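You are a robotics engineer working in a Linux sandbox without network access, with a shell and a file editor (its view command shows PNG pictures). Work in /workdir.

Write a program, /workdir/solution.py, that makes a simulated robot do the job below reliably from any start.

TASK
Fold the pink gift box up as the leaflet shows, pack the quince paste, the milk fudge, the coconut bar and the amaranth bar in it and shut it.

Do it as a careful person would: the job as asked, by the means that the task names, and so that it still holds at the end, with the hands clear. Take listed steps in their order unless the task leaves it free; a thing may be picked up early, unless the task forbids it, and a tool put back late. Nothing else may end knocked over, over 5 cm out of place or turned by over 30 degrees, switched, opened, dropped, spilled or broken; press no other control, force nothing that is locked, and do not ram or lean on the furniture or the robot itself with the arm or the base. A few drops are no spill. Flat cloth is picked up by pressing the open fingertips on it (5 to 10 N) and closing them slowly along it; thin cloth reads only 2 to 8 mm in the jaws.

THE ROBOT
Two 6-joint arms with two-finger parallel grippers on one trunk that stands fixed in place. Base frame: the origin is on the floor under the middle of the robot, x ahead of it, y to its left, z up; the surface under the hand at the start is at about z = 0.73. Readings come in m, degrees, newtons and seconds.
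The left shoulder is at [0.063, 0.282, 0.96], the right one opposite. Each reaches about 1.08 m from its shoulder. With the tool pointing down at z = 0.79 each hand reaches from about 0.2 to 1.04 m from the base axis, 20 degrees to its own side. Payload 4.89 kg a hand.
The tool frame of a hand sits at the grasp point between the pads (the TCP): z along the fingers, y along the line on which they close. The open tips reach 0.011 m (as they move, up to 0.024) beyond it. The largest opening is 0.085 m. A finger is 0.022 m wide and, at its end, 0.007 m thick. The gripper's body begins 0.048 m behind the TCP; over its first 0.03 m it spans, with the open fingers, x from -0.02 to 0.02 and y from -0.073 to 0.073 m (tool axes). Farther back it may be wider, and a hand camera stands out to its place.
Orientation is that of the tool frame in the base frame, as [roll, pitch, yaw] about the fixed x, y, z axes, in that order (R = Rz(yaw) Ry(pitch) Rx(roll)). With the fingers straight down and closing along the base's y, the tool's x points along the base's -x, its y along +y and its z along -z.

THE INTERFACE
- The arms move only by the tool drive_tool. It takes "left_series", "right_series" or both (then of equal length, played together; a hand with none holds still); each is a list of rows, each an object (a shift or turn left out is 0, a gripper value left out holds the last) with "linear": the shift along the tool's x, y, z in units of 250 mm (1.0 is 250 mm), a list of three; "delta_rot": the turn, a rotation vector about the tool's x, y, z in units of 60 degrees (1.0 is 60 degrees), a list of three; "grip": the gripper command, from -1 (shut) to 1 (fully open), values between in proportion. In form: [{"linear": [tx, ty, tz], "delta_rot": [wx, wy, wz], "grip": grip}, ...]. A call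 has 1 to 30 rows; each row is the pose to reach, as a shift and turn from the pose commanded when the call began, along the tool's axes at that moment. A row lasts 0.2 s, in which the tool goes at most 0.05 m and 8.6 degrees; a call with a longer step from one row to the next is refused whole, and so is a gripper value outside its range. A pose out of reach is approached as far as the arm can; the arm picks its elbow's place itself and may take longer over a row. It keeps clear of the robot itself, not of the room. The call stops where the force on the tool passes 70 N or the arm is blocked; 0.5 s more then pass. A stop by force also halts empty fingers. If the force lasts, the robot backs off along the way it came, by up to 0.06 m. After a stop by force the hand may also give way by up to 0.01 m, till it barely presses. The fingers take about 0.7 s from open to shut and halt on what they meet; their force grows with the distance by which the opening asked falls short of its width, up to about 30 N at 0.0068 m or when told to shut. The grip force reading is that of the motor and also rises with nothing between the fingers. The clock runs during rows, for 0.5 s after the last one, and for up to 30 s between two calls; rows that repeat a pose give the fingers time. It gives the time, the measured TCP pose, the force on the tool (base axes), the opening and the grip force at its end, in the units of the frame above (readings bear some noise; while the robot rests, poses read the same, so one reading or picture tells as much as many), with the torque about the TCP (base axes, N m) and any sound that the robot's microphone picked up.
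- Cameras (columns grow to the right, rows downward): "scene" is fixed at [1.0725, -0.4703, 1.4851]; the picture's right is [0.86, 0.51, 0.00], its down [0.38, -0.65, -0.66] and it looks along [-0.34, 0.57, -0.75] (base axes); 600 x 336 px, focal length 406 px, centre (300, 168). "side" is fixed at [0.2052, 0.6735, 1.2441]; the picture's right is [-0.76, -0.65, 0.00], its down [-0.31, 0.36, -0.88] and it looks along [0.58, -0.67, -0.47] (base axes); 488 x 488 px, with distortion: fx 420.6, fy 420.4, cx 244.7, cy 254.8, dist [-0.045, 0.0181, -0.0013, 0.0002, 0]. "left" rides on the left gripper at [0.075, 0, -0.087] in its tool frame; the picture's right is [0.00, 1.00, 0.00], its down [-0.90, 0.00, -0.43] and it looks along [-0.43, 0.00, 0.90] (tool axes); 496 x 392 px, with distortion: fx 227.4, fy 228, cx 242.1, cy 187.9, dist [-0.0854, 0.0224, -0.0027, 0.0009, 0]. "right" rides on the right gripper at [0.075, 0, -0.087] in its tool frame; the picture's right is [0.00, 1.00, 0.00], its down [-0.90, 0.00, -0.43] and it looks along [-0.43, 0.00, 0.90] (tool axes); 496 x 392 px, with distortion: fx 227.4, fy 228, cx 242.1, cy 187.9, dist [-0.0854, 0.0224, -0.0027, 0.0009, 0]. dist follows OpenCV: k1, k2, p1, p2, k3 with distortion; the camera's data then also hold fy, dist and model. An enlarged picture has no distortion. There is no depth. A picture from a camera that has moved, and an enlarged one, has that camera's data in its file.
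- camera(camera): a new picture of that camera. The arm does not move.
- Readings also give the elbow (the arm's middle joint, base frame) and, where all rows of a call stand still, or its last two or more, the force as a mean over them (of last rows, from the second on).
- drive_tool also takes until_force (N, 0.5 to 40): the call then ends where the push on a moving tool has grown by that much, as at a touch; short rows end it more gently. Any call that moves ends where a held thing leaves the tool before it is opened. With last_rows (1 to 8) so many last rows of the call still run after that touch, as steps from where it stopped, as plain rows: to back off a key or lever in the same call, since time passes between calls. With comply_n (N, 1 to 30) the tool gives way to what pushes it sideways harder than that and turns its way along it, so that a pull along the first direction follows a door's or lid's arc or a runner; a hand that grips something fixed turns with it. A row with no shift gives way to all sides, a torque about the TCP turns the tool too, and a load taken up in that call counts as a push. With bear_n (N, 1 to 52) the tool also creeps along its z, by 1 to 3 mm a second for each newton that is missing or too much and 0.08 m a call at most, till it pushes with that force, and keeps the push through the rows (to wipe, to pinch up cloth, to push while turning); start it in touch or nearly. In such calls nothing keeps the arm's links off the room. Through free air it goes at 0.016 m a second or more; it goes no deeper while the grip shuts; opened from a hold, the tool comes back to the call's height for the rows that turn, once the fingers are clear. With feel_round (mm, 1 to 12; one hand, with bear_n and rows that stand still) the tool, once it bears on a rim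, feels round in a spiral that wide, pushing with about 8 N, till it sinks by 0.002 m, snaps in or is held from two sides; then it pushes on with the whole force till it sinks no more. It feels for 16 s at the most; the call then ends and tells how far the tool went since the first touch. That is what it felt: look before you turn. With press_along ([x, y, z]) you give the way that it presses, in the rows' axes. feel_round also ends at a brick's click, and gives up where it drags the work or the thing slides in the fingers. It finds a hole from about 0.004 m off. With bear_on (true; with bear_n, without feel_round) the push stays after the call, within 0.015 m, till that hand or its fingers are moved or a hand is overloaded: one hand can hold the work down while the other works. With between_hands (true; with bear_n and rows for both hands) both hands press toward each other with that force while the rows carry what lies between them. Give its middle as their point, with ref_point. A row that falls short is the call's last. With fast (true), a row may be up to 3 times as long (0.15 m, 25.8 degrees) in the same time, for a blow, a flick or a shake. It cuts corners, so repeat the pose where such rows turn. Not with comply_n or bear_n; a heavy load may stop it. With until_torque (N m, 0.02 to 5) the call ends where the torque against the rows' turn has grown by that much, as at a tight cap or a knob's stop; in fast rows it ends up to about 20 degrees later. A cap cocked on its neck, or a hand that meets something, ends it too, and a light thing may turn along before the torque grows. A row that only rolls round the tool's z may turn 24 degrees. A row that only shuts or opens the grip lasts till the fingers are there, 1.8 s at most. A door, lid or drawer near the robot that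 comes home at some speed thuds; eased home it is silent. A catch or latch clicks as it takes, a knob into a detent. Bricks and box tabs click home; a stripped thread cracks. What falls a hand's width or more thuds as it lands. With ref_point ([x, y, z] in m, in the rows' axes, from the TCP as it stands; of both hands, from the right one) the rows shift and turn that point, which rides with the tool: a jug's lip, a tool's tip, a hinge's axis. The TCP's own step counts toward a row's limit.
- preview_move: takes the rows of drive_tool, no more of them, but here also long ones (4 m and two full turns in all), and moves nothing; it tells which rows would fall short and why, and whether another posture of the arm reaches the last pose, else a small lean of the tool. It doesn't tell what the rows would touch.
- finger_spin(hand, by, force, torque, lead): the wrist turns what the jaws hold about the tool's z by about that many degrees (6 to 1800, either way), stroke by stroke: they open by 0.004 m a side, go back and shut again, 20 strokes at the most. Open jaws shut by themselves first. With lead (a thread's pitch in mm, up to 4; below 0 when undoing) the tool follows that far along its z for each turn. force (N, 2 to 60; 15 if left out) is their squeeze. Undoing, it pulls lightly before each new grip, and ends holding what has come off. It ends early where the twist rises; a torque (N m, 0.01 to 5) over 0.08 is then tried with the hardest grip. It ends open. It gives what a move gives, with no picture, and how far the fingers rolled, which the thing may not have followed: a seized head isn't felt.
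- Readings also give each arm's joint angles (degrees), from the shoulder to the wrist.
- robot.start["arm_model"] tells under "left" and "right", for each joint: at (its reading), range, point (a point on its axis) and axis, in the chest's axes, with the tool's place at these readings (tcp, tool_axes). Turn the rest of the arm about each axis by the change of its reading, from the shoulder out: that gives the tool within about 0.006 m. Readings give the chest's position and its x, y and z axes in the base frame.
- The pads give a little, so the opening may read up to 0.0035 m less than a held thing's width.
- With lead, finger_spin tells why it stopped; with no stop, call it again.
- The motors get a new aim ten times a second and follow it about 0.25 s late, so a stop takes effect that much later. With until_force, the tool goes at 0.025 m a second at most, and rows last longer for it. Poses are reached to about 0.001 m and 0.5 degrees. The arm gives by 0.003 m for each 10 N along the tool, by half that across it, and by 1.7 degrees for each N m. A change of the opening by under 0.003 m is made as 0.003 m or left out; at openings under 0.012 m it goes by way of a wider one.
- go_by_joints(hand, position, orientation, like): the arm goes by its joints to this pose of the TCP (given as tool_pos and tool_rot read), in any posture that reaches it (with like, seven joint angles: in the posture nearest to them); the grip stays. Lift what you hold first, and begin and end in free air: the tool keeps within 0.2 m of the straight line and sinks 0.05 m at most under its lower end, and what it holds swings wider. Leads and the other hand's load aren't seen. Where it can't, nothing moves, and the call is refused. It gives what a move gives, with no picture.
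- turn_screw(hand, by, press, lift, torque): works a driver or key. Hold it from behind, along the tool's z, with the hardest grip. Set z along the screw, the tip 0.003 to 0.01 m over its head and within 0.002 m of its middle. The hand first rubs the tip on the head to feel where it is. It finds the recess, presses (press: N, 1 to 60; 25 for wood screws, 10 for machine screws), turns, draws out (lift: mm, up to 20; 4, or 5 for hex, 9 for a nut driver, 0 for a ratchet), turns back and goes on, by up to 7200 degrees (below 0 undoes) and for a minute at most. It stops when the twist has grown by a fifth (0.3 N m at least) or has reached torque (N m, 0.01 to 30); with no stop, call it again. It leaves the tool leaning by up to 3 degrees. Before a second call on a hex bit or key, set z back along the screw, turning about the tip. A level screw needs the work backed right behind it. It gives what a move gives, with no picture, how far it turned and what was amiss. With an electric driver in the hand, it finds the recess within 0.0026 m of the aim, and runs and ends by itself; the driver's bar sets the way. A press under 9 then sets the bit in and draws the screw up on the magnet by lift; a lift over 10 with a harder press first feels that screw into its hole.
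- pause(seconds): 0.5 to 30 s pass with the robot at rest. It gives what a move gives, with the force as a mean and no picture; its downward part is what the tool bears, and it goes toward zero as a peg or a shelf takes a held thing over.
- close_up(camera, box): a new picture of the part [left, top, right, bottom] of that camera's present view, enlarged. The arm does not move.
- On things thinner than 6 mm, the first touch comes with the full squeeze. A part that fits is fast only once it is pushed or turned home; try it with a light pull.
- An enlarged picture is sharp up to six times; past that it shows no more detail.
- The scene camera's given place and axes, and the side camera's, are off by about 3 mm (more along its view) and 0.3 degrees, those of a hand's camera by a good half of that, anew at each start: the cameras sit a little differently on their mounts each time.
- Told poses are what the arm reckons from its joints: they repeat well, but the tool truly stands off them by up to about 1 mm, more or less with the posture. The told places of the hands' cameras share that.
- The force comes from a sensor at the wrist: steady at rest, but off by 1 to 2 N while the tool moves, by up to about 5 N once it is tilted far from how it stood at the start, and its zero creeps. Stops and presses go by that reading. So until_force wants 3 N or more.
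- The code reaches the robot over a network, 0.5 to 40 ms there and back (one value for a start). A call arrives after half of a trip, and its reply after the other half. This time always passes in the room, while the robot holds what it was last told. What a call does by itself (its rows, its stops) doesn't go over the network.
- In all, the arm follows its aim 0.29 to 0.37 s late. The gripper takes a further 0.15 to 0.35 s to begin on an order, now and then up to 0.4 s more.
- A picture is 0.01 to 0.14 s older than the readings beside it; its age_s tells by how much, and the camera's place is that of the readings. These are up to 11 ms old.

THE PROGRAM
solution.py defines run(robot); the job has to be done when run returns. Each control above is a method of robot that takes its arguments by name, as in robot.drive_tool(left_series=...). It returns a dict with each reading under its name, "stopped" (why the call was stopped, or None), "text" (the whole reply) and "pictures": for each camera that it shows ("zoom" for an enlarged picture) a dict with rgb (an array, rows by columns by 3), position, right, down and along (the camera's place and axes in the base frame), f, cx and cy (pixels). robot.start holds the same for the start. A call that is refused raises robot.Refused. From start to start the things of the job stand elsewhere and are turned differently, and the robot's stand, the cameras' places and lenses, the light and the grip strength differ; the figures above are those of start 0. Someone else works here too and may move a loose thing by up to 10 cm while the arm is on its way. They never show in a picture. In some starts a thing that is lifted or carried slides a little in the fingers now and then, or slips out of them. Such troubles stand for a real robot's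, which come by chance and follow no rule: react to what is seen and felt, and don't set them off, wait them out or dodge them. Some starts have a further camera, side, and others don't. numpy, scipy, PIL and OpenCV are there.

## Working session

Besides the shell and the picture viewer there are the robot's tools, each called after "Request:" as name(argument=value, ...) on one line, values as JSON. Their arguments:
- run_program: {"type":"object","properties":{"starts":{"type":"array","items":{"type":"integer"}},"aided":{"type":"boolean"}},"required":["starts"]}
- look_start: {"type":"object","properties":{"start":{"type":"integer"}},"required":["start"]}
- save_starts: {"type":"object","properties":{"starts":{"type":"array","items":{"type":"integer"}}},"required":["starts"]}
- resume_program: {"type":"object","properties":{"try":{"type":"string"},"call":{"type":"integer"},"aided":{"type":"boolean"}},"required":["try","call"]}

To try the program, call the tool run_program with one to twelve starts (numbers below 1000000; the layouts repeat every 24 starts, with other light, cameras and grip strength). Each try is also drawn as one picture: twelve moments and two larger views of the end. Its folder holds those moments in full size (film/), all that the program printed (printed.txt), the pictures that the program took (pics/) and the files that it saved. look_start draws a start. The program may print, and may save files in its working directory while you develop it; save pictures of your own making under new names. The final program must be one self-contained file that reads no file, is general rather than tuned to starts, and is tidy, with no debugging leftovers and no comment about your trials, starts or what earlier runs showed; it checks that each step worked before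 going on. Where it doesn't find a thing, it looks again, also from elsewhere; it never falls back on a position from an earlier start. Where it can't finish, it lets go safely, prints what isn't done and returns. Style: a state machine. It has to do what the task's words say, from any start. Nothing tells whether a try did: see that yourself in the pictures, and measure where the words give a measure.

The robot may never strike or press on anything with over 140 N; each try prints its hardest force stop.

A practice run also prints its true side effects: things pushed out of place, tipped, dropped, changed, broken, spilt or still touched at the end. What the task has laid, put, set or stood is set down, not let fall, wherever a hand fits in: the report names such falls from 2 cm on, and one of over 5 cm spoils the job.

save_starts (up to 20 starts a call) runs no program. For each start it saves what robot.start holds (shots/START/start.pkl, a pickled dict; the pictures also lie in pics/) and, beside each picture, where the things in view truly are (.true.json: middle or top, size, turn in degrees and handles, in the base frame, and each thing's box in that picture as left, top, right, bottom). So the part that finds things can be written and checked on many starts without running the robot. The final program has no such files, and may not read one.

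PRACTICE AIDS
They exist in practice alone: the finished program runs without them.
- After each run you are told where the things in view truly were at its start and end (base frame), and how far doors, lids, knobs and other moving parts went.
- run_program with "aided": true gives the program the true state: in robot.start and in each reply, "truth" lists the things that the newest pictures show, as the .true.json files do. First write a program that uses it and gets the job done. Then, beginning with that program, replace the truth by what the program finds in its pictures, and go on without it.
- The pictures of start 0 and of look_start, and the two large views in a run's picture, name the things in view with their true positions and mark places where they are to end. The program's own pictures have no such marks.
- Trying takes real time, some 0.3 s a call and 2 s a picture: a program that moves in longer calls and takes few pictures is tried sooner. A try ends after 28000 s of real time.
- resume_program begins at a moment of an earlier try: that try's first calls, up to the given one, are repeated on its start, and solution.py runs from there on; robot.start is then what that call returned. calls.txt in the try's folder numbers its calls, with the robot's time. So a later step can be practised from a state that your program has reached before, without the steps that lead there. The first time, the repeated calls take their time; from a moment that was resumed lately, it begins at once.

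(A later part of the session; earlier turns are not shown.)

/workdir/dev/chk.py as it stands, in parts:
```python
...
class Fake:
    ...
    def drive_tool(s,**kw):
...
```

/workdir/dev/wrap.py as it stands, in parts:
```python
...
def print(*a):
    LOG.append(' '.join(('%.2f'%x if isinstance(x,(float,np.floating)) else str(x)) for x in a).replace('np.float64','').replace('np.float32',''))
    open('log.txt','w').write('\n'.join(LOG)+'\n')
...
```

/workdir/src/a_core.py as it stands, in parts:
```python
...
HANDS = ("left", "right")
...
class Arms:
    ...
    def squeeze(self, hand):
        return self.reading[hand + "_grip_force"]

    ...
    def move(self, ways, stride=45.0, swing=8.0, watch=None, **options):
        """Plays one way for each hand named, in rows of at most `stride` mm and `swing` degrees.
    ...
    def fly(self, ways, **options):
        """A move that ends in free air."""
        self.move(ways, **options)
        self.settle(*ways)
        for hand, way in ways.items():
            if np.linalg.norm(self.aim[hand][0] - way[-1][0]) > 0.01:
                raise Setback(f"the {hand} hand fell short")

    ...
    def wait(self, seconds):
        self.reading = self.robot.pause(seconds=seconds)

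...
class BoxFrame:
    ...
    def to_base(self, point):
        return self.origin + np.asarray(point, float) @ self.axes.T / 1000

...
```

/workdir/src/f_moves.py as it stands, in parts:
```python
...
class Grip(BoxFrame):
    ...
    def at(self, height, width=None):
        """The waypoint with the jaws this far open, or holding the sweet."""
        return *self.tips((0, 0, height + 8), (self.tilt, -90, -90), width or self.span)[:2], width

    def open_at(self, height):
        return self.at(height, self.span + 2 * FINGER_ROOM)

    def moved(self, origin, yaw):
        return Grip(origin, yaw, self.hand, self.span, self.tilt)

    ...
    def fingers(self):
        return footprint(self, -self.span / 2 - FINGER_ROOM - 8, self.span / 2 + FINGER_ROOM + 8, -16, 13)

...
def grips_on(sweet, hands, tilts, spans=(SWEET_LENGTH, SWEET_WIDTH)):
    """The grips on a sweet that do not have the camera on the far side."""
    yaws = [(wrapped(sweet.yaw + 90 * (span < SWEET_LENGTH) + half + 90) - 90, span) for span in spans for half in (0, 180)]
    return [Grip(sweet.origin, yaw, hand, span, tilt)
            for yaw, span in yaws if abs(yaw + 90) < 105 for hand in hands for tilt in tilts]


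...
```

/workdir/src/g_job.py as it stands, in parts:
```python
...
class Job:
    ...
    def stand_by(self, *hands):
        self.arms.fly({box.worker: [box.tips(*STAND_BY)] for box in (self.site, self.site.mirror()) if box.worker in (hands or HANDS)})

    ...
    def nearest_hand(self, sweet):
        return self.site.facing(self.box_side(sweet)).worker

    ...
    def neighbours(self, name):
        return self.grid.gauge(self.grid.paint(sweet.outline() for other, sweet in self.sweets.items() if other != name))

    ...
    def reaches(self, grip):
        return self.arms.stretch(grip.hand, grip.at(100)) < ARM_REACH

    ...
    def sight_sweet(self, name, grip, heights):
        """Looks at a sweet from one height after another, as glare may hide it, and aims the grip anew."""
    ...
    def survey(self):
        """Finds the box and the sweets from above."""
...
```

```bash
cd /workdir && cat src/d_scene.py src/e_folds.py
```

```text
class Table:
    """The table round the blank: its near edge and where its top is bare."""

    def __init__(self, views, grid, box):
        self.grid = grid
        card = grown(grid.paint(folded(box, {}, OUTLINES).values()), 4)
        strangeness = np.min([self._strangeness([view for view in views if view.hand == hand], box, card)
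                              for hand in HANDS], 0)
        self.edge = self._near_edge(np.where(card, np.nan, strangeness))
        self.behind_edge = self.inland(np.dstack([grid.x, grid.y])) > 0
        bare = strangeness < 0.09
        parts = cv2.connectedComponents(np.uint8(~grown(~grown(bare | card, 3), 3) & self.behind_edge))[1]
        self.bare = parts == np.bincount(parts[card & self.behind_edge]).argmax()

    def _strangeness(self, views, box, card):
        """How far each cell's tint is from that of the table next to the blank. Warm or cool light counts for less."""
        photo = cv2.medianBlur(np.nan_to_num(blend([self.grid.photo(view, box.origin[2]) for view in views]), nan=9.0), 5)
        ring = grown(card, 20) & ~card & (photo[..., 2] < 9)
        if ring.sum() < 500:
            return np.full(card.shape, 9.0)
        redder, yellower, _ = cv2.split(photo - np.median(photo[ring], 0))
        return np.hypot(np.maximum(redder, -0.45 * redder), yellower - 0.7 * redder)

    def _near_edge(self, strangeness):
        """The line x = slope * y + offset along which the table's colour begins."""
        window = np.lib.stride_tricks.sliding_window_view(np.minimum(strangeness, 0.15), 8, 0)
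        step = np.nan_to_num(window[..., :4].mean(-1) - window[..., 4:].mean(-1)) * (strangeness[:-7] < 3)
        rows = np.indices(step.shape)[0]
        best = (-math.inf,)
        for slope in np.arange(-0.2, 0.2, 0.002):
            votes = np.bincount(np.int32(rows - slope * self.grid.y[:-7] / self.grid.step + 200.5).ravel(), step.ravel())
            best = max(best, (votes.max(), slope, self.grid.low[0] + (votes.argmax() - 196.5) * self.grid.step))
        return best[1:]

    def inland(self, points):
        """How far (mm) base-frame points lie behind the near edge."""
        return (points[..., 0] - np.polyval(self.edge, points[..., 1])) * 1000

    def open_ground(self):
        """Where something of a sweet's size has mostly bare table round it."""
        distance = np.hypot(*(np.indices((49, 49)) - 24)) * self.grid.step
        return self.behind_edge & (filtered(np.float32(self.bare | ~self.behind_edge), abs(distance - 0.041) < 0.006) > 0.55)


SWEET_LENGTH, SWEET_WIDTH, SWEET_HEIGHT = 58.0, 34.0, 17.0
# How much redder and yellower each sweet's ends are than its paper band, in the order of packing.
TINTS = {"quince paste": (0.68, 0.36), "milk fudge": (0.30, 0.42), "coconut bar": (0.21, 0.99), "amaranth bar": (0.12, 0.32)}
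SWEET_EDGE = edge_points(rectangle(-29, 29, -17, 17))[0]


class Sweet(BoxFrame):
    """A sweet lying flat: X runs along it."""

    def __init__(self, origin, yaw, score=0.0, tint=None):
        super().__init__(origin, yaw)
        self.score, self.tint = score, tint

    def outline(self):
        return self.to_base(SWEET_EDGE)


def search_sweets(views, grid, yaws, count, allowed=True, near=None):
    """The best matches for a pale band between two warm-coloured ends.

    From close to a place `near`, the sides show as well and make a sweet look broader."""
    photo = np.full((*grid.x.shape, 3), np.nan, np.float32)
    nearest = np.full(grid.x.shape, np.inf)
    for view in views:
        part = grid.photo(view, TABLE_HEIGHT + SWEET_HEIGHT / 2000)
        distance = np.hypot(grid.x - view.position[0], grid.y - view.position[1]) + ~(part[..., 2] > DARK)
        better = np.isfinite(part[..., 0]) & (distance < nearest)
        photo[better], nearest[better] = part[better], distance[better]
    seen = np.isfinite(nearest) & allowed
    redness, yellowness, brightness = cv2.split(np.nan_to_num(photo))
    warmth = yellowness + 0.15 * redness
    sight = UP if near is None else views[0].position - near
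    reach = round(0.052 / grid.step)
    cells = np.dstack(np.indices((2 * reach + 1,) * 2) - reach) * grid.step * 1000
    scores = []
    for yaw in yaws:
        along, across = (cells @ heading(yaw + quarter)[:2] for quarter in (0, 90))
        skew, side_skew = (sight @ heading(yaw + quarter) / sight[2] * SWEET_HEIGHT / 2 for quarter in (0, 90))
        long, wide = SWEET_LENGTH / 2 + abs(skew), SWEET_WIDTH / 2 + abs(side_skew)

        def share(value, low, high):
            return np.clip(np.minimum(value - low, high - value) / (grid.step * 1000) + 0.5, 0, 1)

        band = share(along + skew, -12, 12) * share(across, -wide, wide)
        pale, dull = filtered(brightness - warmth, band), filtered(warmth, band)
        cues = []
        for way in (1, -1):
            end = share(way * along, 12 - way * skew, long) * share(across, -wide, wide)
            beyond = share(way * along, 12 - way * skew, long + 7) * share(across, -wide - 7, wide + 7) - end
            flank = share(along + skew, -12, 12) * share(way * across, wide, wide + 7)
            warm = filtered(warmth, end)
            cues += [warm - dull, warm - filtered(warmth, beyond), pale - filtered(brightness - warmth, end),
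                     filtered(brightness, band) - filtered(brightness, flank) + 0.1]
        scores.append(np.prod(np.maximum(cues, 0), 0) ** (1 / len(cues)))
    score, angle = np.max(scores, 0) * seen, np.argmax(scores, 0)
    sweets = []
    for _ in range(count):
        cell = np.unravel_index(score.argmax(), score.shape)
        sweet = Sweet((*grid.place(cell), TABLE_HEIGHT), yaws[angle[cell]], score[cell])
        if sweet.score < 0.25:
            break
        ends, band = (grid.paint(sweet.to_base([(x, y, 0) for x, y in rectangle(*span, -12, 12)]) for span in spans)
                      for spans in (((16, 25), (-25, -16)), ((-9, 9),)))
        sweet.tint = (np.nanmedian(photo[ends], 0) - np.nanmedian(photo[band], 0))[:2]
        score[grown(grid.paint([sweet.outline()]), 0.015 / grid.step)] = 0
        sweets.append(sweet)
    return sweets


def confirm_sweet(view, sweet):
    """The exact pose of a sweet that lies about where it is thought to; None if it does not."""
    grid = Grid(sweet.origin - 0.07, sweet.origin + 0.07, 0.001)
    close = np.hypot(grid.x - sweet.origin[0], grid.y - sweet.origin[1]) < 0.016
    found = search_sweets([view], grid, sweet.yaw + np.arange(-15, 16, 3), 1, close, sweet.origin)
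    return found[0] if found else None


def named(sweets, names):
    """Gives each sweet the name that suits its tint."""
    order = min(permutations(names, len(sweets)),
                key=lambda order: sum(np.sum((sweet.tint - TINTS[name]) ** 2) for name, sweet in zip(order, sweets)))
    return dict(zip(order, sweets))


# The motions that fold the card. Each takes the box's frame as its working hand sees it. A crease keeps only
# about three fifths of its bend, so free panels are bent far over and held there while the card sets.
SETTING_TIME = 5
TIPPING_LEAN, UNDER_LEAN, BASE_LEAN = (46, -110, -110), (52, 5, -90), (25, 180, -90)
PINCH_LEAN, PINCH_X = (28, 180, 180), -32
FLAP_LEAN, FLAP_X = (14, 180, 180), -22
UPRIGHT, WALL_Y = (0, 0, -90), -6
BACKING_LEAN = (44, 127, 112)
WAY_BEHIND = (((-200, 50, 150), (30, 165, 170)), ((-135, 92, 70), (44, 135, 120)), ((-15, 80, 40), BACKING_LEAN))
# Back wall's angle, lid's angle, place along the lid, X, the hand's lean and its gap from the card.
LID_LIFT = ((10, 7, 121, 61, (52, 5, -90), 10), (18, 14, 121, 61, (52, 8, -90), 10), (27, 21, 121, 60, (52, 15, -90), 9),
            (36, 28, 120, 59, (52, 25, -90), 7), (45, 35, 118, 58, (52, 38, -90), 4), (55, 42, 115, 58, (52, 50, -90), 0),
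            (60, 35, 70, 58, (52, 55, -90), 0), (68, 26, 25, 58, (52, 55, -90), 0), (78, 22, 3, 58, (52, 55, -90), 0))
# A panel's angle and the hand's lean at it.
BACK_EAR_LEANS = ((-20, 52, 45, -105), (0, 52, 30, -118), (20, 52, 15, -118), (40, 51, -3, -118), (60, 45, -20, -112),
                  (80, 38, -25, -105), (120, 38, -30, -105), (160, 34, -40, -95))
WING_LEANS = ((-30, 50, 40, -90), (0, 50, 30, -90), (60, 50, -10, -90), (110, 50, -40, -90), (150, 50, -60, -90))


def lean_at(angle, leans):
    angles, *columns = zip(*leans)
    return [np.interp(angle, angles, column) for column in columns]


def press_base(arms, box, x=-40, y=2, lean=BASE_LEAN):
    """The holding hand presses the base on the table, and goes on pressing."""
    arms.fly({box.holder: [box.corner((x, y, 22), lean), box.corner((x, y, 6), lean)]})
    arms.bear(box.holder, 25, stay=True)


def release_base(arms, box):
    arms.lift_off(box.holder)
    arms.fly({box.holder: [box.tips((-90, 0, 110), BASE_LEAN)]})


def behind_lid(box, wall, lid, along, x, lean, gap=0):
    """The waypoint that touches the lid (along > 0) or the back wall from outside, `along` mm from their hinge."""
    angle = wall + lid if along > 0 else wall
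    push = np.array([0, -sin(angle), cos(angle)])
    point = np.array([x, HALF_DEPTH + WALL * cos(wall) + along * cos(angle), CARD / 2 + WALL * sin(wall) + along * sin(angle)])
    return box.corner(point - push * (CARD / 2 + gap), lean, push + (-0.05, 0, 0))


def under_lid(box, point):
    return box.corner(point, UNDER_LEAN, (-0.3, 0, 1))


def approach_blank(arms, box):
    arms.fly({box.holder: [box.corner((-20, -65, z), TIPPING_LEAN) for z in (90, 10)],
              box.worker: [under_lid(box, (130, 228, 120)), under_lid(box, (100, 228, 22))]})


def lift_lid(arms, box):
    """Tips the blank over the table's edge so that a finger gets under the lid, and lifts it with the back wall."""
    arms.move({box.holder: [box.corner((-20, -64, -11), TIPPING_LEAN)]}, stride=5)
    arms.fly({box.worker: [under_lid(box, (62, 226, 19))]}, stride=20)
    arms.move({box.holder: [box.corner((-20, -65, 10), TIPPING_LEAN)]}, stride=8)
    press_base(arms, box, -20, -8, TIPPING_LEAN)
    arms.move({box.worker: [behind_lid(box, *station) for station in LID_LIFT]}, stride=30)


def go_behind_lid(arms, box, wall, lid, along):
    arms.fly({box.worker: [box.tips((180, 130, 90), (50, 40, -90)), behind_lid(box, wall, lid, along, 55, (52, 52, -90), 10)]})


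def set_back_wall(arms, box):
    def at(angle, gap=0):
        lean = lean_at(angle, ((100, 52, 55, -90), (105, 52, 55, -85), (145, 42, 55, -45)))
        return behind_lid(box, angle, 0, -8, np.interp(angle, (90, 150), (56, 50)), lean, gap)

    arms.move({box.worker: [at(angle) for angle in (90, 105, 120, 135, 147, 158)]}, stride=30)
    arms.wait(SETTING_TIME)
    arms.fly({box.worker: [at(135), at(115), at(95), at(80, 12), box.tips((140, 115, 95), (45, 40, -90))]}, stride=30)


def set_front_wall(arms, box):
    def at(angle):
        push = np.array([0, sin(angle), cos(angle)])
        point = np.array([35, -HALF_DEPTH - 42 * cos(angle), CARD / 2 + 42 * sin(angle)]) - push * CARD / 2
        return box.corner(point, (np.interp(angle, (90, 150), (35, 12)), -70, -70), push if angle > 40 else (0, 1, 0.3))

    lean = (35, -70, -70)
    arms.fly({box.worker: [box.corner((100, -150, 100), lean), box.corner((35, -125, -25), lean, (0, 1, 0.3))]})
    arms.move({box.worker: [at(angle) for angle in (-35, -20, 0, 15, 30, 45, 60, 75, 90, 105, 120, 135, 146, 156)]}, stride=20)
    arms.wait(SETTING_TIME)
    arms.fly({box.worker: [at(135), at(115), at(95), at(75), box.tips((70, -90, 100), lean)]}, stride=25)


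def pinching(box, x, y, z, lean):
    """The waypoint that shuts the jaws on upright card."""
    return *box.tips((x, y, z), lean, 2)[:2], 0


def pinch(arms, hand, waypoint, what):
    arms.move({hand: [waypoint] * 3})
    if arms.width(hand) < CARD / 2:
        raise Setback(f"the fingers missed the {what}")


def pinch_front_wall(arms, box):
    arms.fly({box.holder: [box.tips((PINCH_X + dx, y, z), PINCH_LEAN, 30)
                           for dx, y, z in ((-70, -60, 130), (-19, -56, 66), (0, -56, 30))]})
    pinch(arms, box.holder, pinching(box, PINCH_X, -HALF_DEPTH, 30, PINCH_LEAN), "front wall")


def release_front_wall(arms, box):
    arms.grip(box.holder, 24)
    arms.fly({box.holder: [box.tips((PINCH_X - 19, -55, 66), PINCH_LEAN, 24), box.tips((-150, -60, 125), PINCH_LEAN, 24)]})


def slide_box(arms, box):
    """Slides the box, held by its front wall, to this pose."""
    arms.move({box.holder: [pinching(box, PINCH_X, -HALF_DEPTH, 30, PINCH_LEAN)]}, stride=15, swing=4)


def on_ear(box, end, angle, lean, height=7):
    push = np.array([-sin(angle), -end * cos(angle), 0])
    z = height - tip_corners(attitude(*lean), 0)[:, 2].min()
    point = np.array([HALF_WIDTH + 32 * cos(angle), end * (HALF_DEPTH - 32 * sin(angle)), z])
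    return box.touching(point - push * CARD / 2, lean, push)


def set_front_ear(arms, box):
    def at(angle, height=7):
        return on_ear(box, -1, angle, (18, angle - 90, -90), height)

    arms.fly({box.worker: [at(-45, 75), at(-45)]})
    arms.move({box.worker: [at(angle) for angle in np.linspace(-45, 160, 12)]}, stride=30)
    arms.wait(SETTING_TIME)
    arms.fly({box.worker: [at(135), at(110), at(90), at(72), at(72, 80)]}, stride=30)


def set_back_ear(arms, box):
    def at(angle):
        return on_ear(box, 1, angle, lean_at(angle, BACK_EAR_LEANS))

    arms.fly({box.worker: [box.tips((190, 20, 100), (45, 20, -90)), box.tips((170, 95, 30), (52, 45, -105)), at(-40)]})
    arms.move({box.worker: [at(angle) for angle in np.linspace(-40, 160, 14)]}, stride=30)
    arms.wait(SETTING_TIME)
    arms.fly({box.worker: [*map(at, (140, 120, 100, 85, 70)), box.tips((150, 0, 80), (40, -20, -100))]}, stride=30)


def nudge_upright(arms, box, forward):
    """Pushes the lid `forward` degrees, which stands it and the sagged back wall up again."""
    def at(wall, lid, gap=0):
        return behind_lid(box, wall, lid, 25, 55, (52, 50, -90), gap)

    go_behind_lid(arms, box, 75, -20, 25)
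    arms.move({box.worker: [at(80, -16), at(92, -12), at(92, forward)]}, stride=8)
    arms.wait(3)
    arms.fly({box.worker: [at(80, -16, 6)]}, stride=8)
    arms.fly({box.worker: [box.tips((180, 130, 90), (50, 40, -90))]})


def inner_finger(box, point, lean, width):
    """The waypoint that puts at a point the tip of the finger nearer to the box's middle."""
    across = attitude(*lean)[:, 1]
    return box.tips(np.asarray(point) + across * np.sign(across[0]) * (width / 2 + 3.2), lean, width)


def wrap_side_wall(arms, box):
    """Lifts the side from below, lays it over the ears and turns the inner wall down beside them."""
    y = WALL_Y

    def lifting(angle):
        radius = np.interp(angle, (0, 60), (104, 92))
        point = (85.85 + radius * cos(angle) + 4 * sin(angle), np.interp(angle, (52, 90), (-41, y)),
                 CARD / 2 + radius * sin(angle) - 4 * cos(angle))
        return inner_finger(box, point, (35, np.interp(angle, (25, 80), (-25, -10)), -90), np.interp(angle, (25, 70), (0, 54)))

    def laying(angle, along=40):
        point = (85.3 - along * sin(angle) + 3 * cos(angle), y, 52.8 + along * cos(angle) + 2 * sin(angle))
        return inner_finger(box, point, lean_at(angle, ((0, 35, -10, -90), (62, 20, 0, -90), (115, 3, 0, -90))), 54)

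    arms.fly({box.worker: [inner_finger(box, point, (35, -25, -90), 0) for point in ((212, -41, 70), (207, -41, -13))]})
    arms.move({box.worker: [lifting(angle) for angle in (-5, 0, 12, 25, 34, 43, 52, 61, 70, 80, 90)]}, stride=20)
    arms.move({box.worker: [laying(angle) for angle in (10, 25, 40, 55, 70, 85)]}, stride=15)
    astride = [box.tips((87.5 - width / 2, y, z), UPRIGHT, width)
               for width, z in ((46, 26), (40, 22), (34, 16), (28, 10), (22, 8), (22, 8))]
    arms.move({box.worker: [laying(100, 43), laying(112, 46), inner_finger(box, (38, y, 28), UPRIGHT, 54), *astride]}, stride=6)


def straddle_side_wall(arms, box):
    arms.fly({box.worker: [box.tips((80, WALL_Y, z), UPRIGHT, 36) for z in (110, 70)]})
    arms.move({box.worker: [box.tips((80, WALL_Y, 20), UPRIGHT, 36), box.tips((78, WALL_Y, 8), UPRIGHT, 22)]}, stride=12)


def squeeze_side_wall(arms, box):
    """Squeezes the inner wall against the outer one; returns the thickness of both."""
    arms.move({box.worker: [(*box.tips((82.5, WALL_Y, 8), UPRIGHT, 10)[:2], 0)] * 5})
    thickness = arms.width(box.worker)
    arms.move({box.worker: [box.tips((HALF_WIDTH, WALL_Y, 8), UPRIGHT, max(14, thickness + 6))] * 2})
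    arms.fly({box.worker: [box.tips((HALF_WIDTH, WALL_Y, 62), UPRIGHT, max(14, thickness + 6))]}, stride=25)
    return thickness


def press_side_wall(arms, box, y):
    """Presses on the wall's top to drive its tabs into their slots."""
    arms.fly({box.worker: [box.tips((83, y, z), UPRIGHT) for z in (62, 58)]})
    arms.bear(box.worker, 15)
    arms.lift_off(box.worker)


def pinch_flap(arms, box):
    arms.fly({box.holder: [box.tips((FLAP_X + dx, y, z), FLAP_LEAN, 40)
                           for dx, y, z in ((-140, 10, 240), (-13, 55, 228), (0, 55, 172))]})
    pinch(arms, box.holder, pinching(box, FLAP_X, 54.5, 172, FLAP_LEAN), "flap")


def release_flap(arms, box):
    arms.grip(box.holder, 30)
    arms.fly({box.holder: [box.tips((FLAP_X - 13, 55, 228), FLAP_LEAN, 30), box.tips((-180, 10, 230), (25, 180, -130), 30)]})


def set_wing(arms, box):
    def at(angle):
        lean, push = lean_at(angle, WING_LEANS), np.array([-sin(angle), -cos(angle), 0])
        return box.touching(np.array([77.8 + 30 * cos(angle), 54 - 30 * sin(angle), 116]) - push * CARD / 2, lean, push)

    arms.fly({box.worker: [box.tips((190, 20, 150), (45, 20, -90)), box.tips((170, 95, 125), (50, 40, -90)), at(-30)]})
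    arms.move({box.worker: [at(angle) for angle in np.linspace(-30, 146, 12)]}, stride=30)
    arms.wait(SETTING_TIME)
    arms.fly({box.worker: [*map(at, (125, 100, 80, 65)), box.tips((170, 0, 130), (45, -10, -90))]}, stride=30)


def back_box(arms, box):
    """The holding hand stands behind the back wall, so that the box cannot slide away."""
    arms.fly({box.holder: [box.tips(*station) for station in WAY_BEHIND]})
    arms.fly({box.holder: [box.corner((0, 53.6, 36), BACKING_LEAN, (0, -1, 0))]}, stride=15)


def leave_back(arms, box):
    arms.fly({box.holder: [box.tips(*station) for station in WAY_BEHIND[::-1]]})


def set_flap(arms, box):
    """The hand that pinches the flap bends it forward about its crease, easing the lid back, and lets go."""
    position, axes, _ = pinching(box, FLAP_X, 54.5, 172, FLAP_LEAN)
    hinge, crease = box.to_base([(0, 54.5, RIM), (0, 54.5, RIM + LID)])

    def at(angle, width=None, off=0.0):
        bend, ease = (turn(heading(box.yaw), part) for part in (angle, np.interp(angle, (66, 102), (0, -8))))
        return hinge + ease @ (crease - hinge + bend @ (position + UP * off - crease)), ease @ bend @ axes, width

    arms.move({box.holder: [at(angle) for angle in np.linspace(0, 102, 9)]})
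    arms.wait(SETTING_TIME)
    arms.move({box.holder: [at(angle) for angle in (90, 78, 66)]})
    arms.grip(box.holder, 30)
    arms.fly({box.holder: [at(66, 30, 0.05)]})


def tuck_flap(arms, box, lid, flap):
    """One finger draws the lid down by the flap; with the other on the lid, it steers the flap in behind the front wall."""
    def at(lid, flap, gap=0.0):
        down_flap, down_lid = np.array([0, -sin(lid + flap), cos(lid + flap)]), np.array([0, sin(lid), -cos(lid)])
        out = np.array([0, cos(lid + flap), sin(lid + flap)])
        on_flap = 29 * down_flap + out * CARD / 2
        from_lid = on_flap - np.array([0, cos(lid), sin(lid)]) * CARD / 2
        chord = down_lid * (from_lid @ down_lid + math.sqrt(38 ** 2 - np.cross(from_lid, down_lid)[0] ** 2)) - from_lid
        tilt = max(math.degrees(math.atan2(chord[2], chord[1])), 15 - lid / 4, 4)
        across = np.array([0, cos(tilt), sin(tilt)])
        crease = np.array([0, HALF_DEPTH, RIM]) - LID * down_lid
        return box.tips(crease + on_flap + out * (gap + max(0, 6.5 * across @ out)) + 19 * across, (tilt, -90, 0), 38)

    arms.fly({box.worker: [at(lid, flap, 45), at(lid, flap, 8)]})
    drawing = ((3, 68), (15, 74), (30, 84), (45, 96))
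    arms.move({box.worker: [at(max(lid, angle), bend) for angle, bend in drawing]}, stride=12)
    steering = ((55, 111), (61, 119), (65, 117), (69, 110))
    arms.move({box.worker: [at(max(lid, angle), bend) for angle, bend in steering]}, stride=5)


def press_lid(arms, box):
    """The back finger takes the lid over and presses it home."""
    def at(lid, tilt):
        out, across = np.array([0, cos(lid), sin(lid)]), np.array([0, cos(tilt), sin(tilt)])
        point = np.array([0, HALF_DEPTH - 73 * sin(lid), RIM + 73 * cos(lid)])
        return box.tips(point + out * (CARD / 2 + max(0, -6.5 * across @ out)) - 19 * across, (tilt, -90, 0), 38)

    arms.move({box.worker: [at(*station) for station in ((71, 20), (75, 8), (81, -4), (87, -10), (91.5, -12))]}, stride=8)
    arms.wait(SETTING_TIME)
    arms.fly({box.worker: [arms.raised(box.worker, 120)]})
```

```bash
cd /workdir && cat dev/x53.py dev/b.sh dev/wrap.py dev/lg.sh dev/ed.py; ls runs | tail -30
```

```text
def experiment(job,spy):
    a=job.arms; job.survey(); job.stand_by()
    def ask(h,w):
        r=spy.r.drive_tool(**{h+'_series':[{'grip':float(2*w/85-1)}]}); a.reading=r; return '*' if r['stopped'] else ''
    for name in ('quince paste','milk fudge','amaranth bar'):
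        for span in (58.,34.):
            s=job.sweets[name]; nb=job.neighbours(name)
            G=[g for g in grips_on(s,HANDS,(6,18,30),[span]) if job.reaches(g) and nb(g.fingers())>2]
            if not G or (span==34 and name[0]!='q'): continue
            g=max(G,key=lambda g:20*(g.hand==job.nearest_hand(s))-g.tilt/6); h=g.hand
            a.fly({h:[g.open_at(130)]})
            try:
                for heights in ((100,140),(40,70,100)): g=job.sight_sweet(name,g,heights)
            except Setback: print(name,'moved'); job.survey(); job.stand_by(); continue
            a.fly({h:[g.open_at(30)]}); a.fly({h:[g.open_at(0)]},stride=16); a.move({h:[g.at(0,span+8)]*3})
            D=((2.5,4,5.3,7,2.5) if span>40 else (2,3,4,2)) if name[0]=='q' else (1.6,2.3,3.0,3.6,1.6)
            o=[]
            for d in D:
                o.append(f'| {d}:')
                for k in range(5):
                    ask(h,span+8); st=''
                    for w in np.arange(span-d,span+4,3.1)[::-1]: st+=ask(h,w); f0=a.squeeze(h); a.wait(0.5)
                    o.append(f'{a.squeeze(h):.1f}{st}'+(f'({f0})' if f0>a.squeeze(h)+2 else ''))
            print(name[:3],int(span),g.tilt,*o)
            a.move({h:[g.open_at(0)]*2}); a.fly({h:[g.open_at(130)]}); job.stand_by()
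#!/bin/bash
# b.sh [STOP_AT] [state file] [experiment]
cd /workdir; cat src/[a-g]_*.py dev/wrap.py $3 > solution.py
[ -n "$1" ] && [ "$1" != - ] && echo "STOP_AT='$1'" >> solution.py
[ -n "$2" ] && [ "$2" != - ] && echo "RESUME='$(cat $2)'" >> solution.py
python3 -m py_compile solution.py && echo built; date


# ---------------------------------------------------------------- development only
import json, pickle, base64, zlib, traceback, time as _time
np.set_printoptions(suppress=True,linewidth=250,precision=2)
LOG=[]; REC=[]
def print(*a):
    LOG.append(' '.join(('%.2f'%x if isinstance(x,(float,np.floating)) else str(x)) for x in a).replace('np.float64','').replace('np.float32',''))
    open('log.txt','w').write('\n'.join(LOG)+'\n')
def tangles(tr):
    o=[]
    for t in tr:
        if t['name']=='pink gift box': o.insert(0,f"box {t['centre'][0]*1000:.0f},{t['centre'][1]*1000:.0f},{t['yaw']:.0f}"+(f" t{t['tilt']}" if t['tilt'] else ''))
        elif 'now' in t and t['name'].startswith('pink') and abs(t['now'])>0.9: o.append(''.join(w[0] for w in t['name'][14:].split())+'=%.0f'%t['now'])
    return ' '.join(sorted(o))
class Spy:
    def __init__(s,r,start): s.Refused=r.Refused; s.r=r; s.start=start; s.n=0; s.T={}; s.t=0; s.truth=[]; s.pic=0
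    def __getattr__(s,name):
        def call(**k):
            s.n+=1; r=getattr(s.r,name)(**k); s.t=r.get('time',s.t)
            if r.get('pictures'):
                s.truth=r.get('truth',[]); s.pic=s.n
                for t in s.truth: s.T[t['name']]=t
            extra=[l for l in r['text'].split('\n') if l.strip() and not l.startswith(('left_','right_','chest','time','stopped','stops so')) and 'joints allow' not in l] if name=='drive_tool' else []
            if r.get('stopped') or extra:
                fr=[f.name for f in traceback.extract_stack() if f.name not in('move','fly','grip','call','run','work','<module>','wrapper') and f.filename==traceback.extract_stack()[-1].filename]
                print(f'   ! {s.n}','/'.join(fr[-2:]),(r.get('stopped') or '').replace('; the commanded pose is now the measured one','').replace('stopped in ',''),*extra,*([f"{h[0]}:z{r[h+'_tool_pos'][2]:.3f} w{r[h+'_gripper_width']*1000:.1f} F{r[h+'_grip_force']}" for h in HANDS if h+'_series' in k] if r.get('stopped') else []))
            return r
        return call
def pose_of(b): return None if b is None else ([float(v) for v in b.origin],float(b.yaw),int(b.side))
def dump(job):
    d={}
    for k,v in job.__dict__.items():
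        if k in('arms','eyes','grid') or callable(v): continue
        if k=='load': v=None
        if isinstance(v,BoxFrame): v=('BF',pose_of(v))
        elif isinstance(v,Table): v=('TB',{a:b for a,b in v.__dict__.items() if a!='grid'})
        elif k=='sweets': v=('SW',{n:(w.origin,w.yaw,w.score,w.tint) for n,w in v.items()})
        elif isinstance(v,State): v=('ST',v.name)
        elif k=='packed': v=('SW',{n:(w.origin,w.yaw,w.score,w.tint) for n,w in v.items()})
        elif k=='holds': v=('HO',{h:(f.__name__,pose_of(b)) for h,(f,b) in v.items()})
        elif k=='visits': v=('VI',{a.name:b for a,b in v.items()})
        d[k]=v
    d['_mounts']=job.eyes.mounts; d['_aim']=job.arms.aim
    return d
def restore(job,d):
    for h in HANDS: job.eyes.mounts[h][:]=d['_mounts'][h]
    job.arms.aim=d['_aim']
    for k,v in d.items():
        if k[0]=='_': continue
        if isinstance(v,tuple) and v and isinstance(v[0],str):
            if v[0]=='BF': v=BoxFrame(*v[1])
            elif v[0]=='TB': t=Table.__new__(Table); t.__dict__.update(v[1]); t.grid=job.grid; v=t
            elif v[0]=='SW': v={n:Sweet(*w) for n,w in v[1].items()}
            elif v[0]=='HO': v={h:(globals()[f],BoxFrame(*b)) for h,(f,b) in v[1].items()}
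            elif v[0]=='VI': v=Counter({State[a]:b for a,b in v[1].items()})
        setattr(job,k,v)
def run(robot):
    start=dict(robot.start); R=globals().get('RESUME'); state=State.SURVEY
    if R: R=pickle.loads(zlib.decompress(base64.b64decode(R))); start['arm_model']=R['_model']
    spy=Spy(robot,start); spy.n=R['_n'] if R else 0
    job=Job(spy)
    if R: restore(job,R); state=State[R['_state']]
    glance=job.eyes.glance
    def logged_look(points,*hands):
        views=[]
        for h in hands:
            views+=glance(points,h)
            REC.append(dict(n=spy.n,hand=h,by=['/'.join(f.name for f in traceback.extract_stack()[-6:-1]),''],truth=spy.truth,box=pose_of(job.box),angles=dict(job.angles),mount=job.eyes.mounts[h].tolist(),
              sweets={n:pose_of(w) for n,w in job.sweets.items()},packed={n:pose_of(w) for n,w in job.packed.items()},arms={g:[np.array(v).tolist() for v in job.arms.pose(g)]+[job.arms.width(g)] for g in HANDS},position=views[-1].position.tolist()))
        json.dump(REC,open('looks.json','w'),default=float)
        return views
    job.eyes.glance=logged_look
    pick=job.pick_up
    def logged_pick(name,grip):
        g=None
        try: g=pick(name,grip); return g
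        finally:
            t=spy.T.get(name); print(f'   pick {spy.n}',name[:3],grip.hand[0],int(grip.span),grip.tilt,f'w={job.arms.width(grip.hand):.1f} F={job.arms.squeeze(grip.hand)}',t and (t['centre'],t['yaw']),g and t and g.from_base(t['centre'])[:2].round())
    job.pick_up=logged_pick
    hold=job.hold
    def logged_hold(box,take,release):
        new=box.holder not in job.holds
        hold(box,take,release)
        if new and 'pinch' in take.__name__: print(f'   {take.__name__} w={job.arms.width(box.holder):.1f} F={job.arms.squeeze(box.holder)}')
    job.hold=logged_hold
    STOP=globals().get('STOP_AT')
    for st in State:
        if st.name.lower() not in vars(Job): continue
        def wrapper(st=st,f=getattr(job,st.name.lower())):
            if st.name==STOP: raise KeyboardInterrupt
            d=dump(job); d.update(_n=spy.n,_state=st.name,_model=start['arm_model']); open(f'state_{spy.n}.b64','wb').write(base64.b64encode(zlib.compress(pickle.dumps(d))))
            n0,A0,P0=spy.n,dict(job.angles),set(job.packed); r=None
            try: r=f(); return r
            finally:
                t=spy.T.get('pink gift box'); e=t and job.box.from_base(t['centre'])
                ch={k:v for k,v in job.angles.items() if A0.get(k)!=v}
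                def ta(k):
                    t=[t for t in spy.truth if t['name'][14:].replace('lid wing','wing').replace('tuck flap','flap')==k]; return '%.0f'%t[0]['now'] if t else '?'
                o=[f'#{n0} {st.name} {spy.t:.0f}s {job.box.origin[0]*1000:.0f},{job.box.origin[1]*1000:.0f},{job.box.yaw:.1f}',(f"e({e[0]:.0f},{e[1]:.0f},{wrapped(t['yaw']-job.box.yaw):.0f})" if t else '')]
                o+=[''.join(w[0] for w in k.split())+f'={v:.0f}/{ta(k)}' for k,v in ch.items()]
                if st is State.SURVEY and job.site and n0<3: o+=['site',(job.site.origin[:2]*1000).round(),job.site.side,' '.join(f"{n[:3]}{w.score:.2f}"+(f"e{np.linalg.norm(w.origin[:2]-spy.T[n]['centre'][:2])*1000:.0f}" if n in spy.T else '') for n,w in job.sweets.items())]
                for n in set(job.packed)-P0: w=job.packed[n]; o+=[n[:3],job.box.from_base(w.origin)[:2].round(),round(wrapped(w.yaw-job.box.yaw,180)),n in spy.T and (job.box.from_base(spy.T[n]['centre']).round(),spy.T[n]['tilt'])]
                print(*o)
        setattr(job,st.name.lower(),wrapper)
    try: experiment(job,spy) if 'experiment' in globals() else job.work(state)
    except KeyboardInterrupt: print('stopped on purpose')
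    except Exception: print(traceback.format_exc()[-600:])
    print(f'[{spy.t:.0f}s #{spy.n}] end')
#!/bin/bash
# lg.sh RUN : only the unusual lines of each log
for d in /workdir/runs/$1_start*; do echo "== ${d##*_}: $(grep -c PARK $d/log.txt) parks, $(grep -c '^#.* DRAG' $d/log.txt) drags, $(tail -1 $d/log.txt)"; 
python3 - $d/log.txt <<'P'
import sys,re
for l in open(sys.argv[1]):
    l=l.rstrip()
    if l.startswith('[') or re.search(r'heard: click, click$',l) or ('wrap_side_wall' in l and 'left the tool' in l): continue
    if l.startswith('   pinch'):
        if not 1.5<float(re.search(r'w=([-\d.]+)',l)[1])<2.5: print(l)
        continue
    if l.startswith('   pick'):
        m=re.search(r'F=([-\d.]+)',l); e=re.findall(r'\[ ?([-\d.]+) +([-\d.]+)\]$',l)
        if 'None' in l or not e or max(abs(float(x)) for x in e[0])>4 or not 2.5<float(m[1])<(14 if ' coc ' in l else 7.5): print(l[:150])
        continue
    if l.startswith('#'):
        m=re.search(r'e\((-?\d+),(-?\d+),(-?\d+)\)',l); odd=m and max(abs(int(x)) for x in m.groups())>3
        for a,b in re.findall(r'=(-?\d+)/(-?\d+)',l): odd=odd or abs(int(a)-int(b))>13
        m=re.search(r' (qui|mil|coc|ama) \[ ?([-\d.]+) +([-\d.]+)\] (-?\d+)',l)
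        if m: odd=odd or abs(abs(float(m[2]))-35)>4 or min(abs(float(m[3])-24.5),abs(float(m[3])+16.5))>4 or abs(int(m[4]))>6
        if odd or 'RECOVER' in l or 'GIVE' in l: print(l[:170])
        continue
    print(l[:190])
P
done
def sub(f,a,b):
    f='/workdir/src/'+f; s=open(f).read(); assert s.count(a)==1,(f,s.count(a),a); open(f,'w').write(s.replace(a,b))
047_start2
048_start0
048_start1
048_start12
048_start17
048_start2
048_start3
048_start4
048_start5
049_start10
049_start11
049_start13
049_start14
049_start2
049_start6
049_start7
049_start8
050_start10
051_start10
052_start10
052_start14
052_start15
052_start16
052_start18
052_start19
052_start7
052_start8
053_start10
053_start15
053_start18
```

```bash
cd /workdir && for s in 10 15 18; do echo == $s; cut -c1-330 runs/053_start$s/log.txt | grep -v '^   !' ; grep -c '^   !' runs/053_start$s/log.txt; done; ls runs/053_start10; head -c 1500 runs/053_start10/printed.txt; tail -5 runs/053_start10/calls.txt | cut -c1-400
```

```text
== 10
#2 SURVEY 16s 689,-106,-84.1  site [ 592. -100.] 1 coc0.68 qui0.54 mil0.51 ama0.47
qui 58 18 | 2.5: 1.0 0.8 1.7 0.8 1.3 | 4: 1.8 1.7 1.9 1.3 1.5 | 5.3: 1.8* 1.2 2.0 2.3 1.8* | 7: 1.9 2.5 1.8 1.9 2.6* | 2.5: 0.5 0.9 1.4 1.4 1.2
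quince paste moved
#125 SURVEY 277s 689,-106,-84.1 
mil 58 6 | 1.6: 1.7 0.3 0.4 0.3 0.0 | 2.3: 0.6 0.4 1.0 0.9 1.1 | 3.0: 1.4 1.1 0.0(13.2) 0.1 0.0 | 3.6: 1.4 0.7 0.2 0.2 0.1 | 1.6: 0.0 0.0 0.1 0.0 0.1
ama 58 6 | 1.6: 2.3 1.2 2.7 1.1 1.7 | 2.3: 2.8 2.6 2.2 2.4 2.6 | 3.0: 3.8 4.1 2.8 3.9 3.1 | 3.6: 4.7 4.9 4.8 4.1 5.0 | 1.6: 2.1(16.0) 1.6 2.0(16.3) 1.5* 1.8
[690s #287] end
0
== 15
#2 SURVEY 15s 797,-120,-105.5  site [ 640. -120.] 1 coc0.64 qui0.61 mil0.52 ama0.38
qui 58 6 | 2.5: 1.8 1.1 1.0 1.2 1.8 | 4: 2.6 2.4 2.0 2.0 2.0 | 5.3: 1.3* 1.9 2.1 0.8*(4.8) 2.0 | 7: 2.9 2.6 3.1 3.1 2.4 | 2.5: 0.7 1.4 1.0 0.3 0.4
qui 34 6 | 2: 2.3 1.8 1.2 2.6 1.2 | 3: 2.1 2.1 1.5 2.9 2.4 | 4: 3.4 3.3 2.8 2.5 3.0 | 2: 1.3 1.5 2.2 1.0 0.8
mil 58 6 | 1.6: 1.2 1.1 3.5 0.8 0.1 | 2.3: 0.0 0.0 0.1 0.0 0.1 | 3.0: 0.0 0.1 0.0 0.0 0.0 | 3.6: 0.1 0.1 0.0 0.0 0.1 | 1.6: 0.1 0.1 0.1 0.1 0.0
ama 58 30 | 1.6: 2.1 0.1 0.0 0.0 0.2 | 2.3: 0.1 0.0 0.1 0.0 0.0 | 3.0: 0.1 0.0 0.0 0.1 0.1 | 3.6: 1.1 1.2 1.0 1.8 1.3 | 1.6: 0.0 0.1 0.1 0.1 0.0
[819s #328] end
0
== 18
#2 SURVEY 13s 732,-67,-69.5  site [592. -20.] 1 coc0.68 qui0.66 mil0.52 ama0.39
qui 58 6 | 2.5: 0.7 1.5 1.1 0.6 1.1 | 4: 2.4 2.0 0.6* 1.6 2.6 | 5.3: 2.4 1.8 2.1 2.7 0.9* | 7: 2.2 2.6 1.2** 2.3 2.6 | 2.5: 1.5 0.5 0.1 0.0 0.1
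qui 34 6 | 2: 1.7 1.6 0.9 1.1 0.9 | 3: 1.6 1.2* 2.1 1.4 1.4 | 4: 0.5* 0.1 0.1 0.1 0.1 | 2: 0.0 0.1 0.1 0.1 0.1
mil 58 6 | 1.6: 2.5 3.1 1.7 0.0* 0.1 | 2.3: 0.5 0.7 0.0 0.0 0.1 | 3.0: 0.5 0.4 1.3 1.4 0.9 | 3.6: 0.4* 0.6 0.3 0.0 0.1 | 1.6: 0.1 0.1 0.1 0.1 0.0
ama 58 18 | 1.6: 1.7 4.0 5.2 4.1 4.0 | 2.3: 4.9 2.5 3.0 4.1 0.1* | 3.0: 0.1 0.1 0.1 0.0 0.1 | 3.6: 1.1 0.7 0.7 0.1 0.0 | 1.6: 0.1 0.1 0.0 0.0 0.1
[840s #331] end
0
calls.txt
film
film.png
log.txt
looks.json
pics
printed.txt
solution.py
state_125.b64
state_2.b64
568 684.1 s drive_tool
569 685.1 s pause
570 686.2 s drive_tool
571 687.4 s drive_tool
572 690.3 s drive_tool
```

```bash
cd /workdir && grep -h '^   pick' runs/04[89]_start*/log.txt | awk '{print $3,$5,$7,$8}' | sort | awk '{k=$1" "$2; a[k]=a[k]" "$3"/"$4} END{for(k in a) print k,a[k]}' | sed 's/w=//g;s/F=//g'; grep -n "SQUASH" dev/x5*.py | head; cat dev/x52.py
```

```text
qui 34  29.3/3.8 29.7/1.3 29.7/3.6
coc 58  57.9/6.0 57.9/6.3 57.9/6.3 57.9/6.4 57.9/6.5 57.9/6.5 57.9/6.5 57.9/6.7 57.9/6.8 57.9/6.8 57.9/6.9 57.9/7.0 57.9/7.1 57.9/7.4 58.0/10.4 58.0/12.5 58.0/6.6 58.0/6.9 58.0/9.0 58.1/5.2 58.1/7.9 58.1/8.9 58.3/5.8 58.3/9.7 58.4/10.9 58.4/8.3 58.8/9.6 58.9/9.3 82.4/0.1 82.5/0.0
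mil 58  55.2/4.4 55.3/6.4 55.5/4.9 55.6/4.1 55.6/4.4 55.6/5.1 55.7/3.8 55.7/4.3 55.8/3.9 55.8/4.4 55.8/4.5 55.8/4.6 55.8/4.6 55.8/4.7 55.8/4.7 55.8/4.8 55.8/4.8 55.8/4.8 55.9/3.5 55.9/4.1 56.0/3.2 56.0/3.9 56.1/2.7 56.1/3.7 56.1/3.8 56.1/4.1 56.1/4.2 56.1/4.3 56.1/4.4 56.1/4.4 56.1/5.2 56.4/4.4 82.3/0.0
ama 34  32.8/4.6 32.9/5.5 33.2/3.7
qui 58  50.0/3.3 50.3/4.0 50.3/4.1 50.4/3.6 50.4/3.7 50.4/4.1 50.4/4.2 50.5/3.7 50.7/3.8 50.8/3.2 50.8/3.2 50.8/3.3 50.8/3.6 50.8/3.7 50.8/3.7 50.8/4.2 82.0/0.1
coc 34  34.0/3.6 34.0/5.5 34.1/4.5 34.1/4.6
mil 34  32.8/3.3 32.8/3.9 32.9/3.8
ama 58  55.6/8.0 55.9/4.7 55.9/4.8 56.0/3.4 56.0/5.0 56.0/5.6 56.1/4.9 56.1/4.9 56.1/5.4 56.3/4.6 56.4/4.0 56.4/4.0 56.4/4.0 56.4/4.0 56.4/4.1 56.4/4.2 56.4/4.2 56.4/4.2 56.4/4.5 56.4/4.5 56.4/4.6 56.4/4.6 56.4/4.7 56.4/5.3 56.4/5.4 56.4/5.4 56.4/6.6 56.7/4.3 56.8/4.8 82.5/0.1
def experiment(job,spy):
    a=job.arms; name='quince paste'; grip=job.parking_grip(name); h=grip.hand
    job.stand_by()
    def rd(tag,n=4):
        o=[f'{a.width(h):.1f}/{a.squeeze(h)}']
        for i in range(n): a.wait(0.5); o.append(f'{a.width(h):.1f}/{a.squeeze(h)}')
        print(tag,*o,a.force(h))
    a.fly({h:[grip.open_at(130)]})
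    for heights in ((100,140),(40,70,100)): grip=job.sight_sweet(name,grip,heights)
    a.fly({h:[grip.open_at(30)]}); a.fly({h:[grip.open_at(0)]},stride=16); a.move({h:[grip.at(0,39.3)]*3}); rd('39',1)
    for w in (36.2,33.1,30.0): a.grip(h,w); rd(f'hold {w}',5)
    spy.camera(camera=h)
    a.fly({h:[grip.at(10)]}); rd('lifted',6)
    a.fly({h:[grip.at(0.5)]}); a.move({h:[grip.open_at(0.5)]*2}); a.fly({h:[grip.open_at(90)]})
```

```bash
cd /workdir && cat > dev/x54.py <<'E'
def experiment(job,spy):
    a=job.arms; job.survey(); job.stand_by(); rng=np.random.default_rng(1)
    flip=int(job.box.origin[1]*1000)%2
    def ask(h,w):
        r=spy.r.drive_tool(**{h+'_series':[{'grip':float(2*w/85-1)}]}); a.reading=r; return '*' if r['stopped'] else ''
    for name in ('milk fudge','amaranth bar','quince paste'):
        for span in ((58.,34.) if name[0]=='q' else (58.,)):
          for attempt in range(2):
            s=job.sweets[name]; nb=job.neighbours(name)
            G=[g for g in grips_on(s,HANDS,(6,18,30),[span]) if job.reaches(g) and nb(g.fingers())>2]
            if not G and name[0]!='q': span=34.; G=[g for g in grips_on(s,HANDS,(6,18,30),[span]) if job.reaches(g) and nb(g.fingers())>2]
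            if not G: break
            g=max(G,key=lambda g:20*(g.hand==job.nearest_hand(s))-g.tilt/6); h=g.hand
            a.fly({h:[g.open_at(130)]})
            try:
                for heights in ((100,140),(40,70,100)): g=job.sight_sweet(name,g,heights)
            except Setback: print(name,'moved'); job.survey(); job.stand_by(); continue
            a.fly({h:[g.open_at(30)]}); a.fly({h:[g.open_at(0)]},stride=16)
            d=span*(0.12 if name[0]=='q' else 0.065)
            o=[]; dent=False
            for pre in ((5,20) if flip else (20,5)):
                o.append(f'| +{pre}:')
                for k in range(6 if name[0]=='q' else 13):
                    gj=g.moved(g.to_base((rng.uniform(-1.2,1.2),0,0)),g.yaw+rng.uniform(-1.5,1.5))
                    ask(h,span+20)
                    a.move({h:[gj.at(0,span+pre)]*3})
                    st=ask(h,span-d); f0=a.squeeze(h); a.wait(0.5)
                    o.append(f'{a.squeeze(h):.1f}{st}'+(f'({f0})' if f0>a.squeeze(h)+2 else ''))
                    if a.squeeze(h)<0.9: dent=True; break
                if dent: break
            print(name[:3],int(span),g.tilt,*o)
            ask(h,span+20); a.move({h:[g.open_at(0)]*2}); a.fly({h:[g.open_at(130)]}); job.stand_by()
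            break
E
dev/b.sh - - dev/x54.py
```

```text
built
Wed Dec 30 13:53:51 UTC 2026
```

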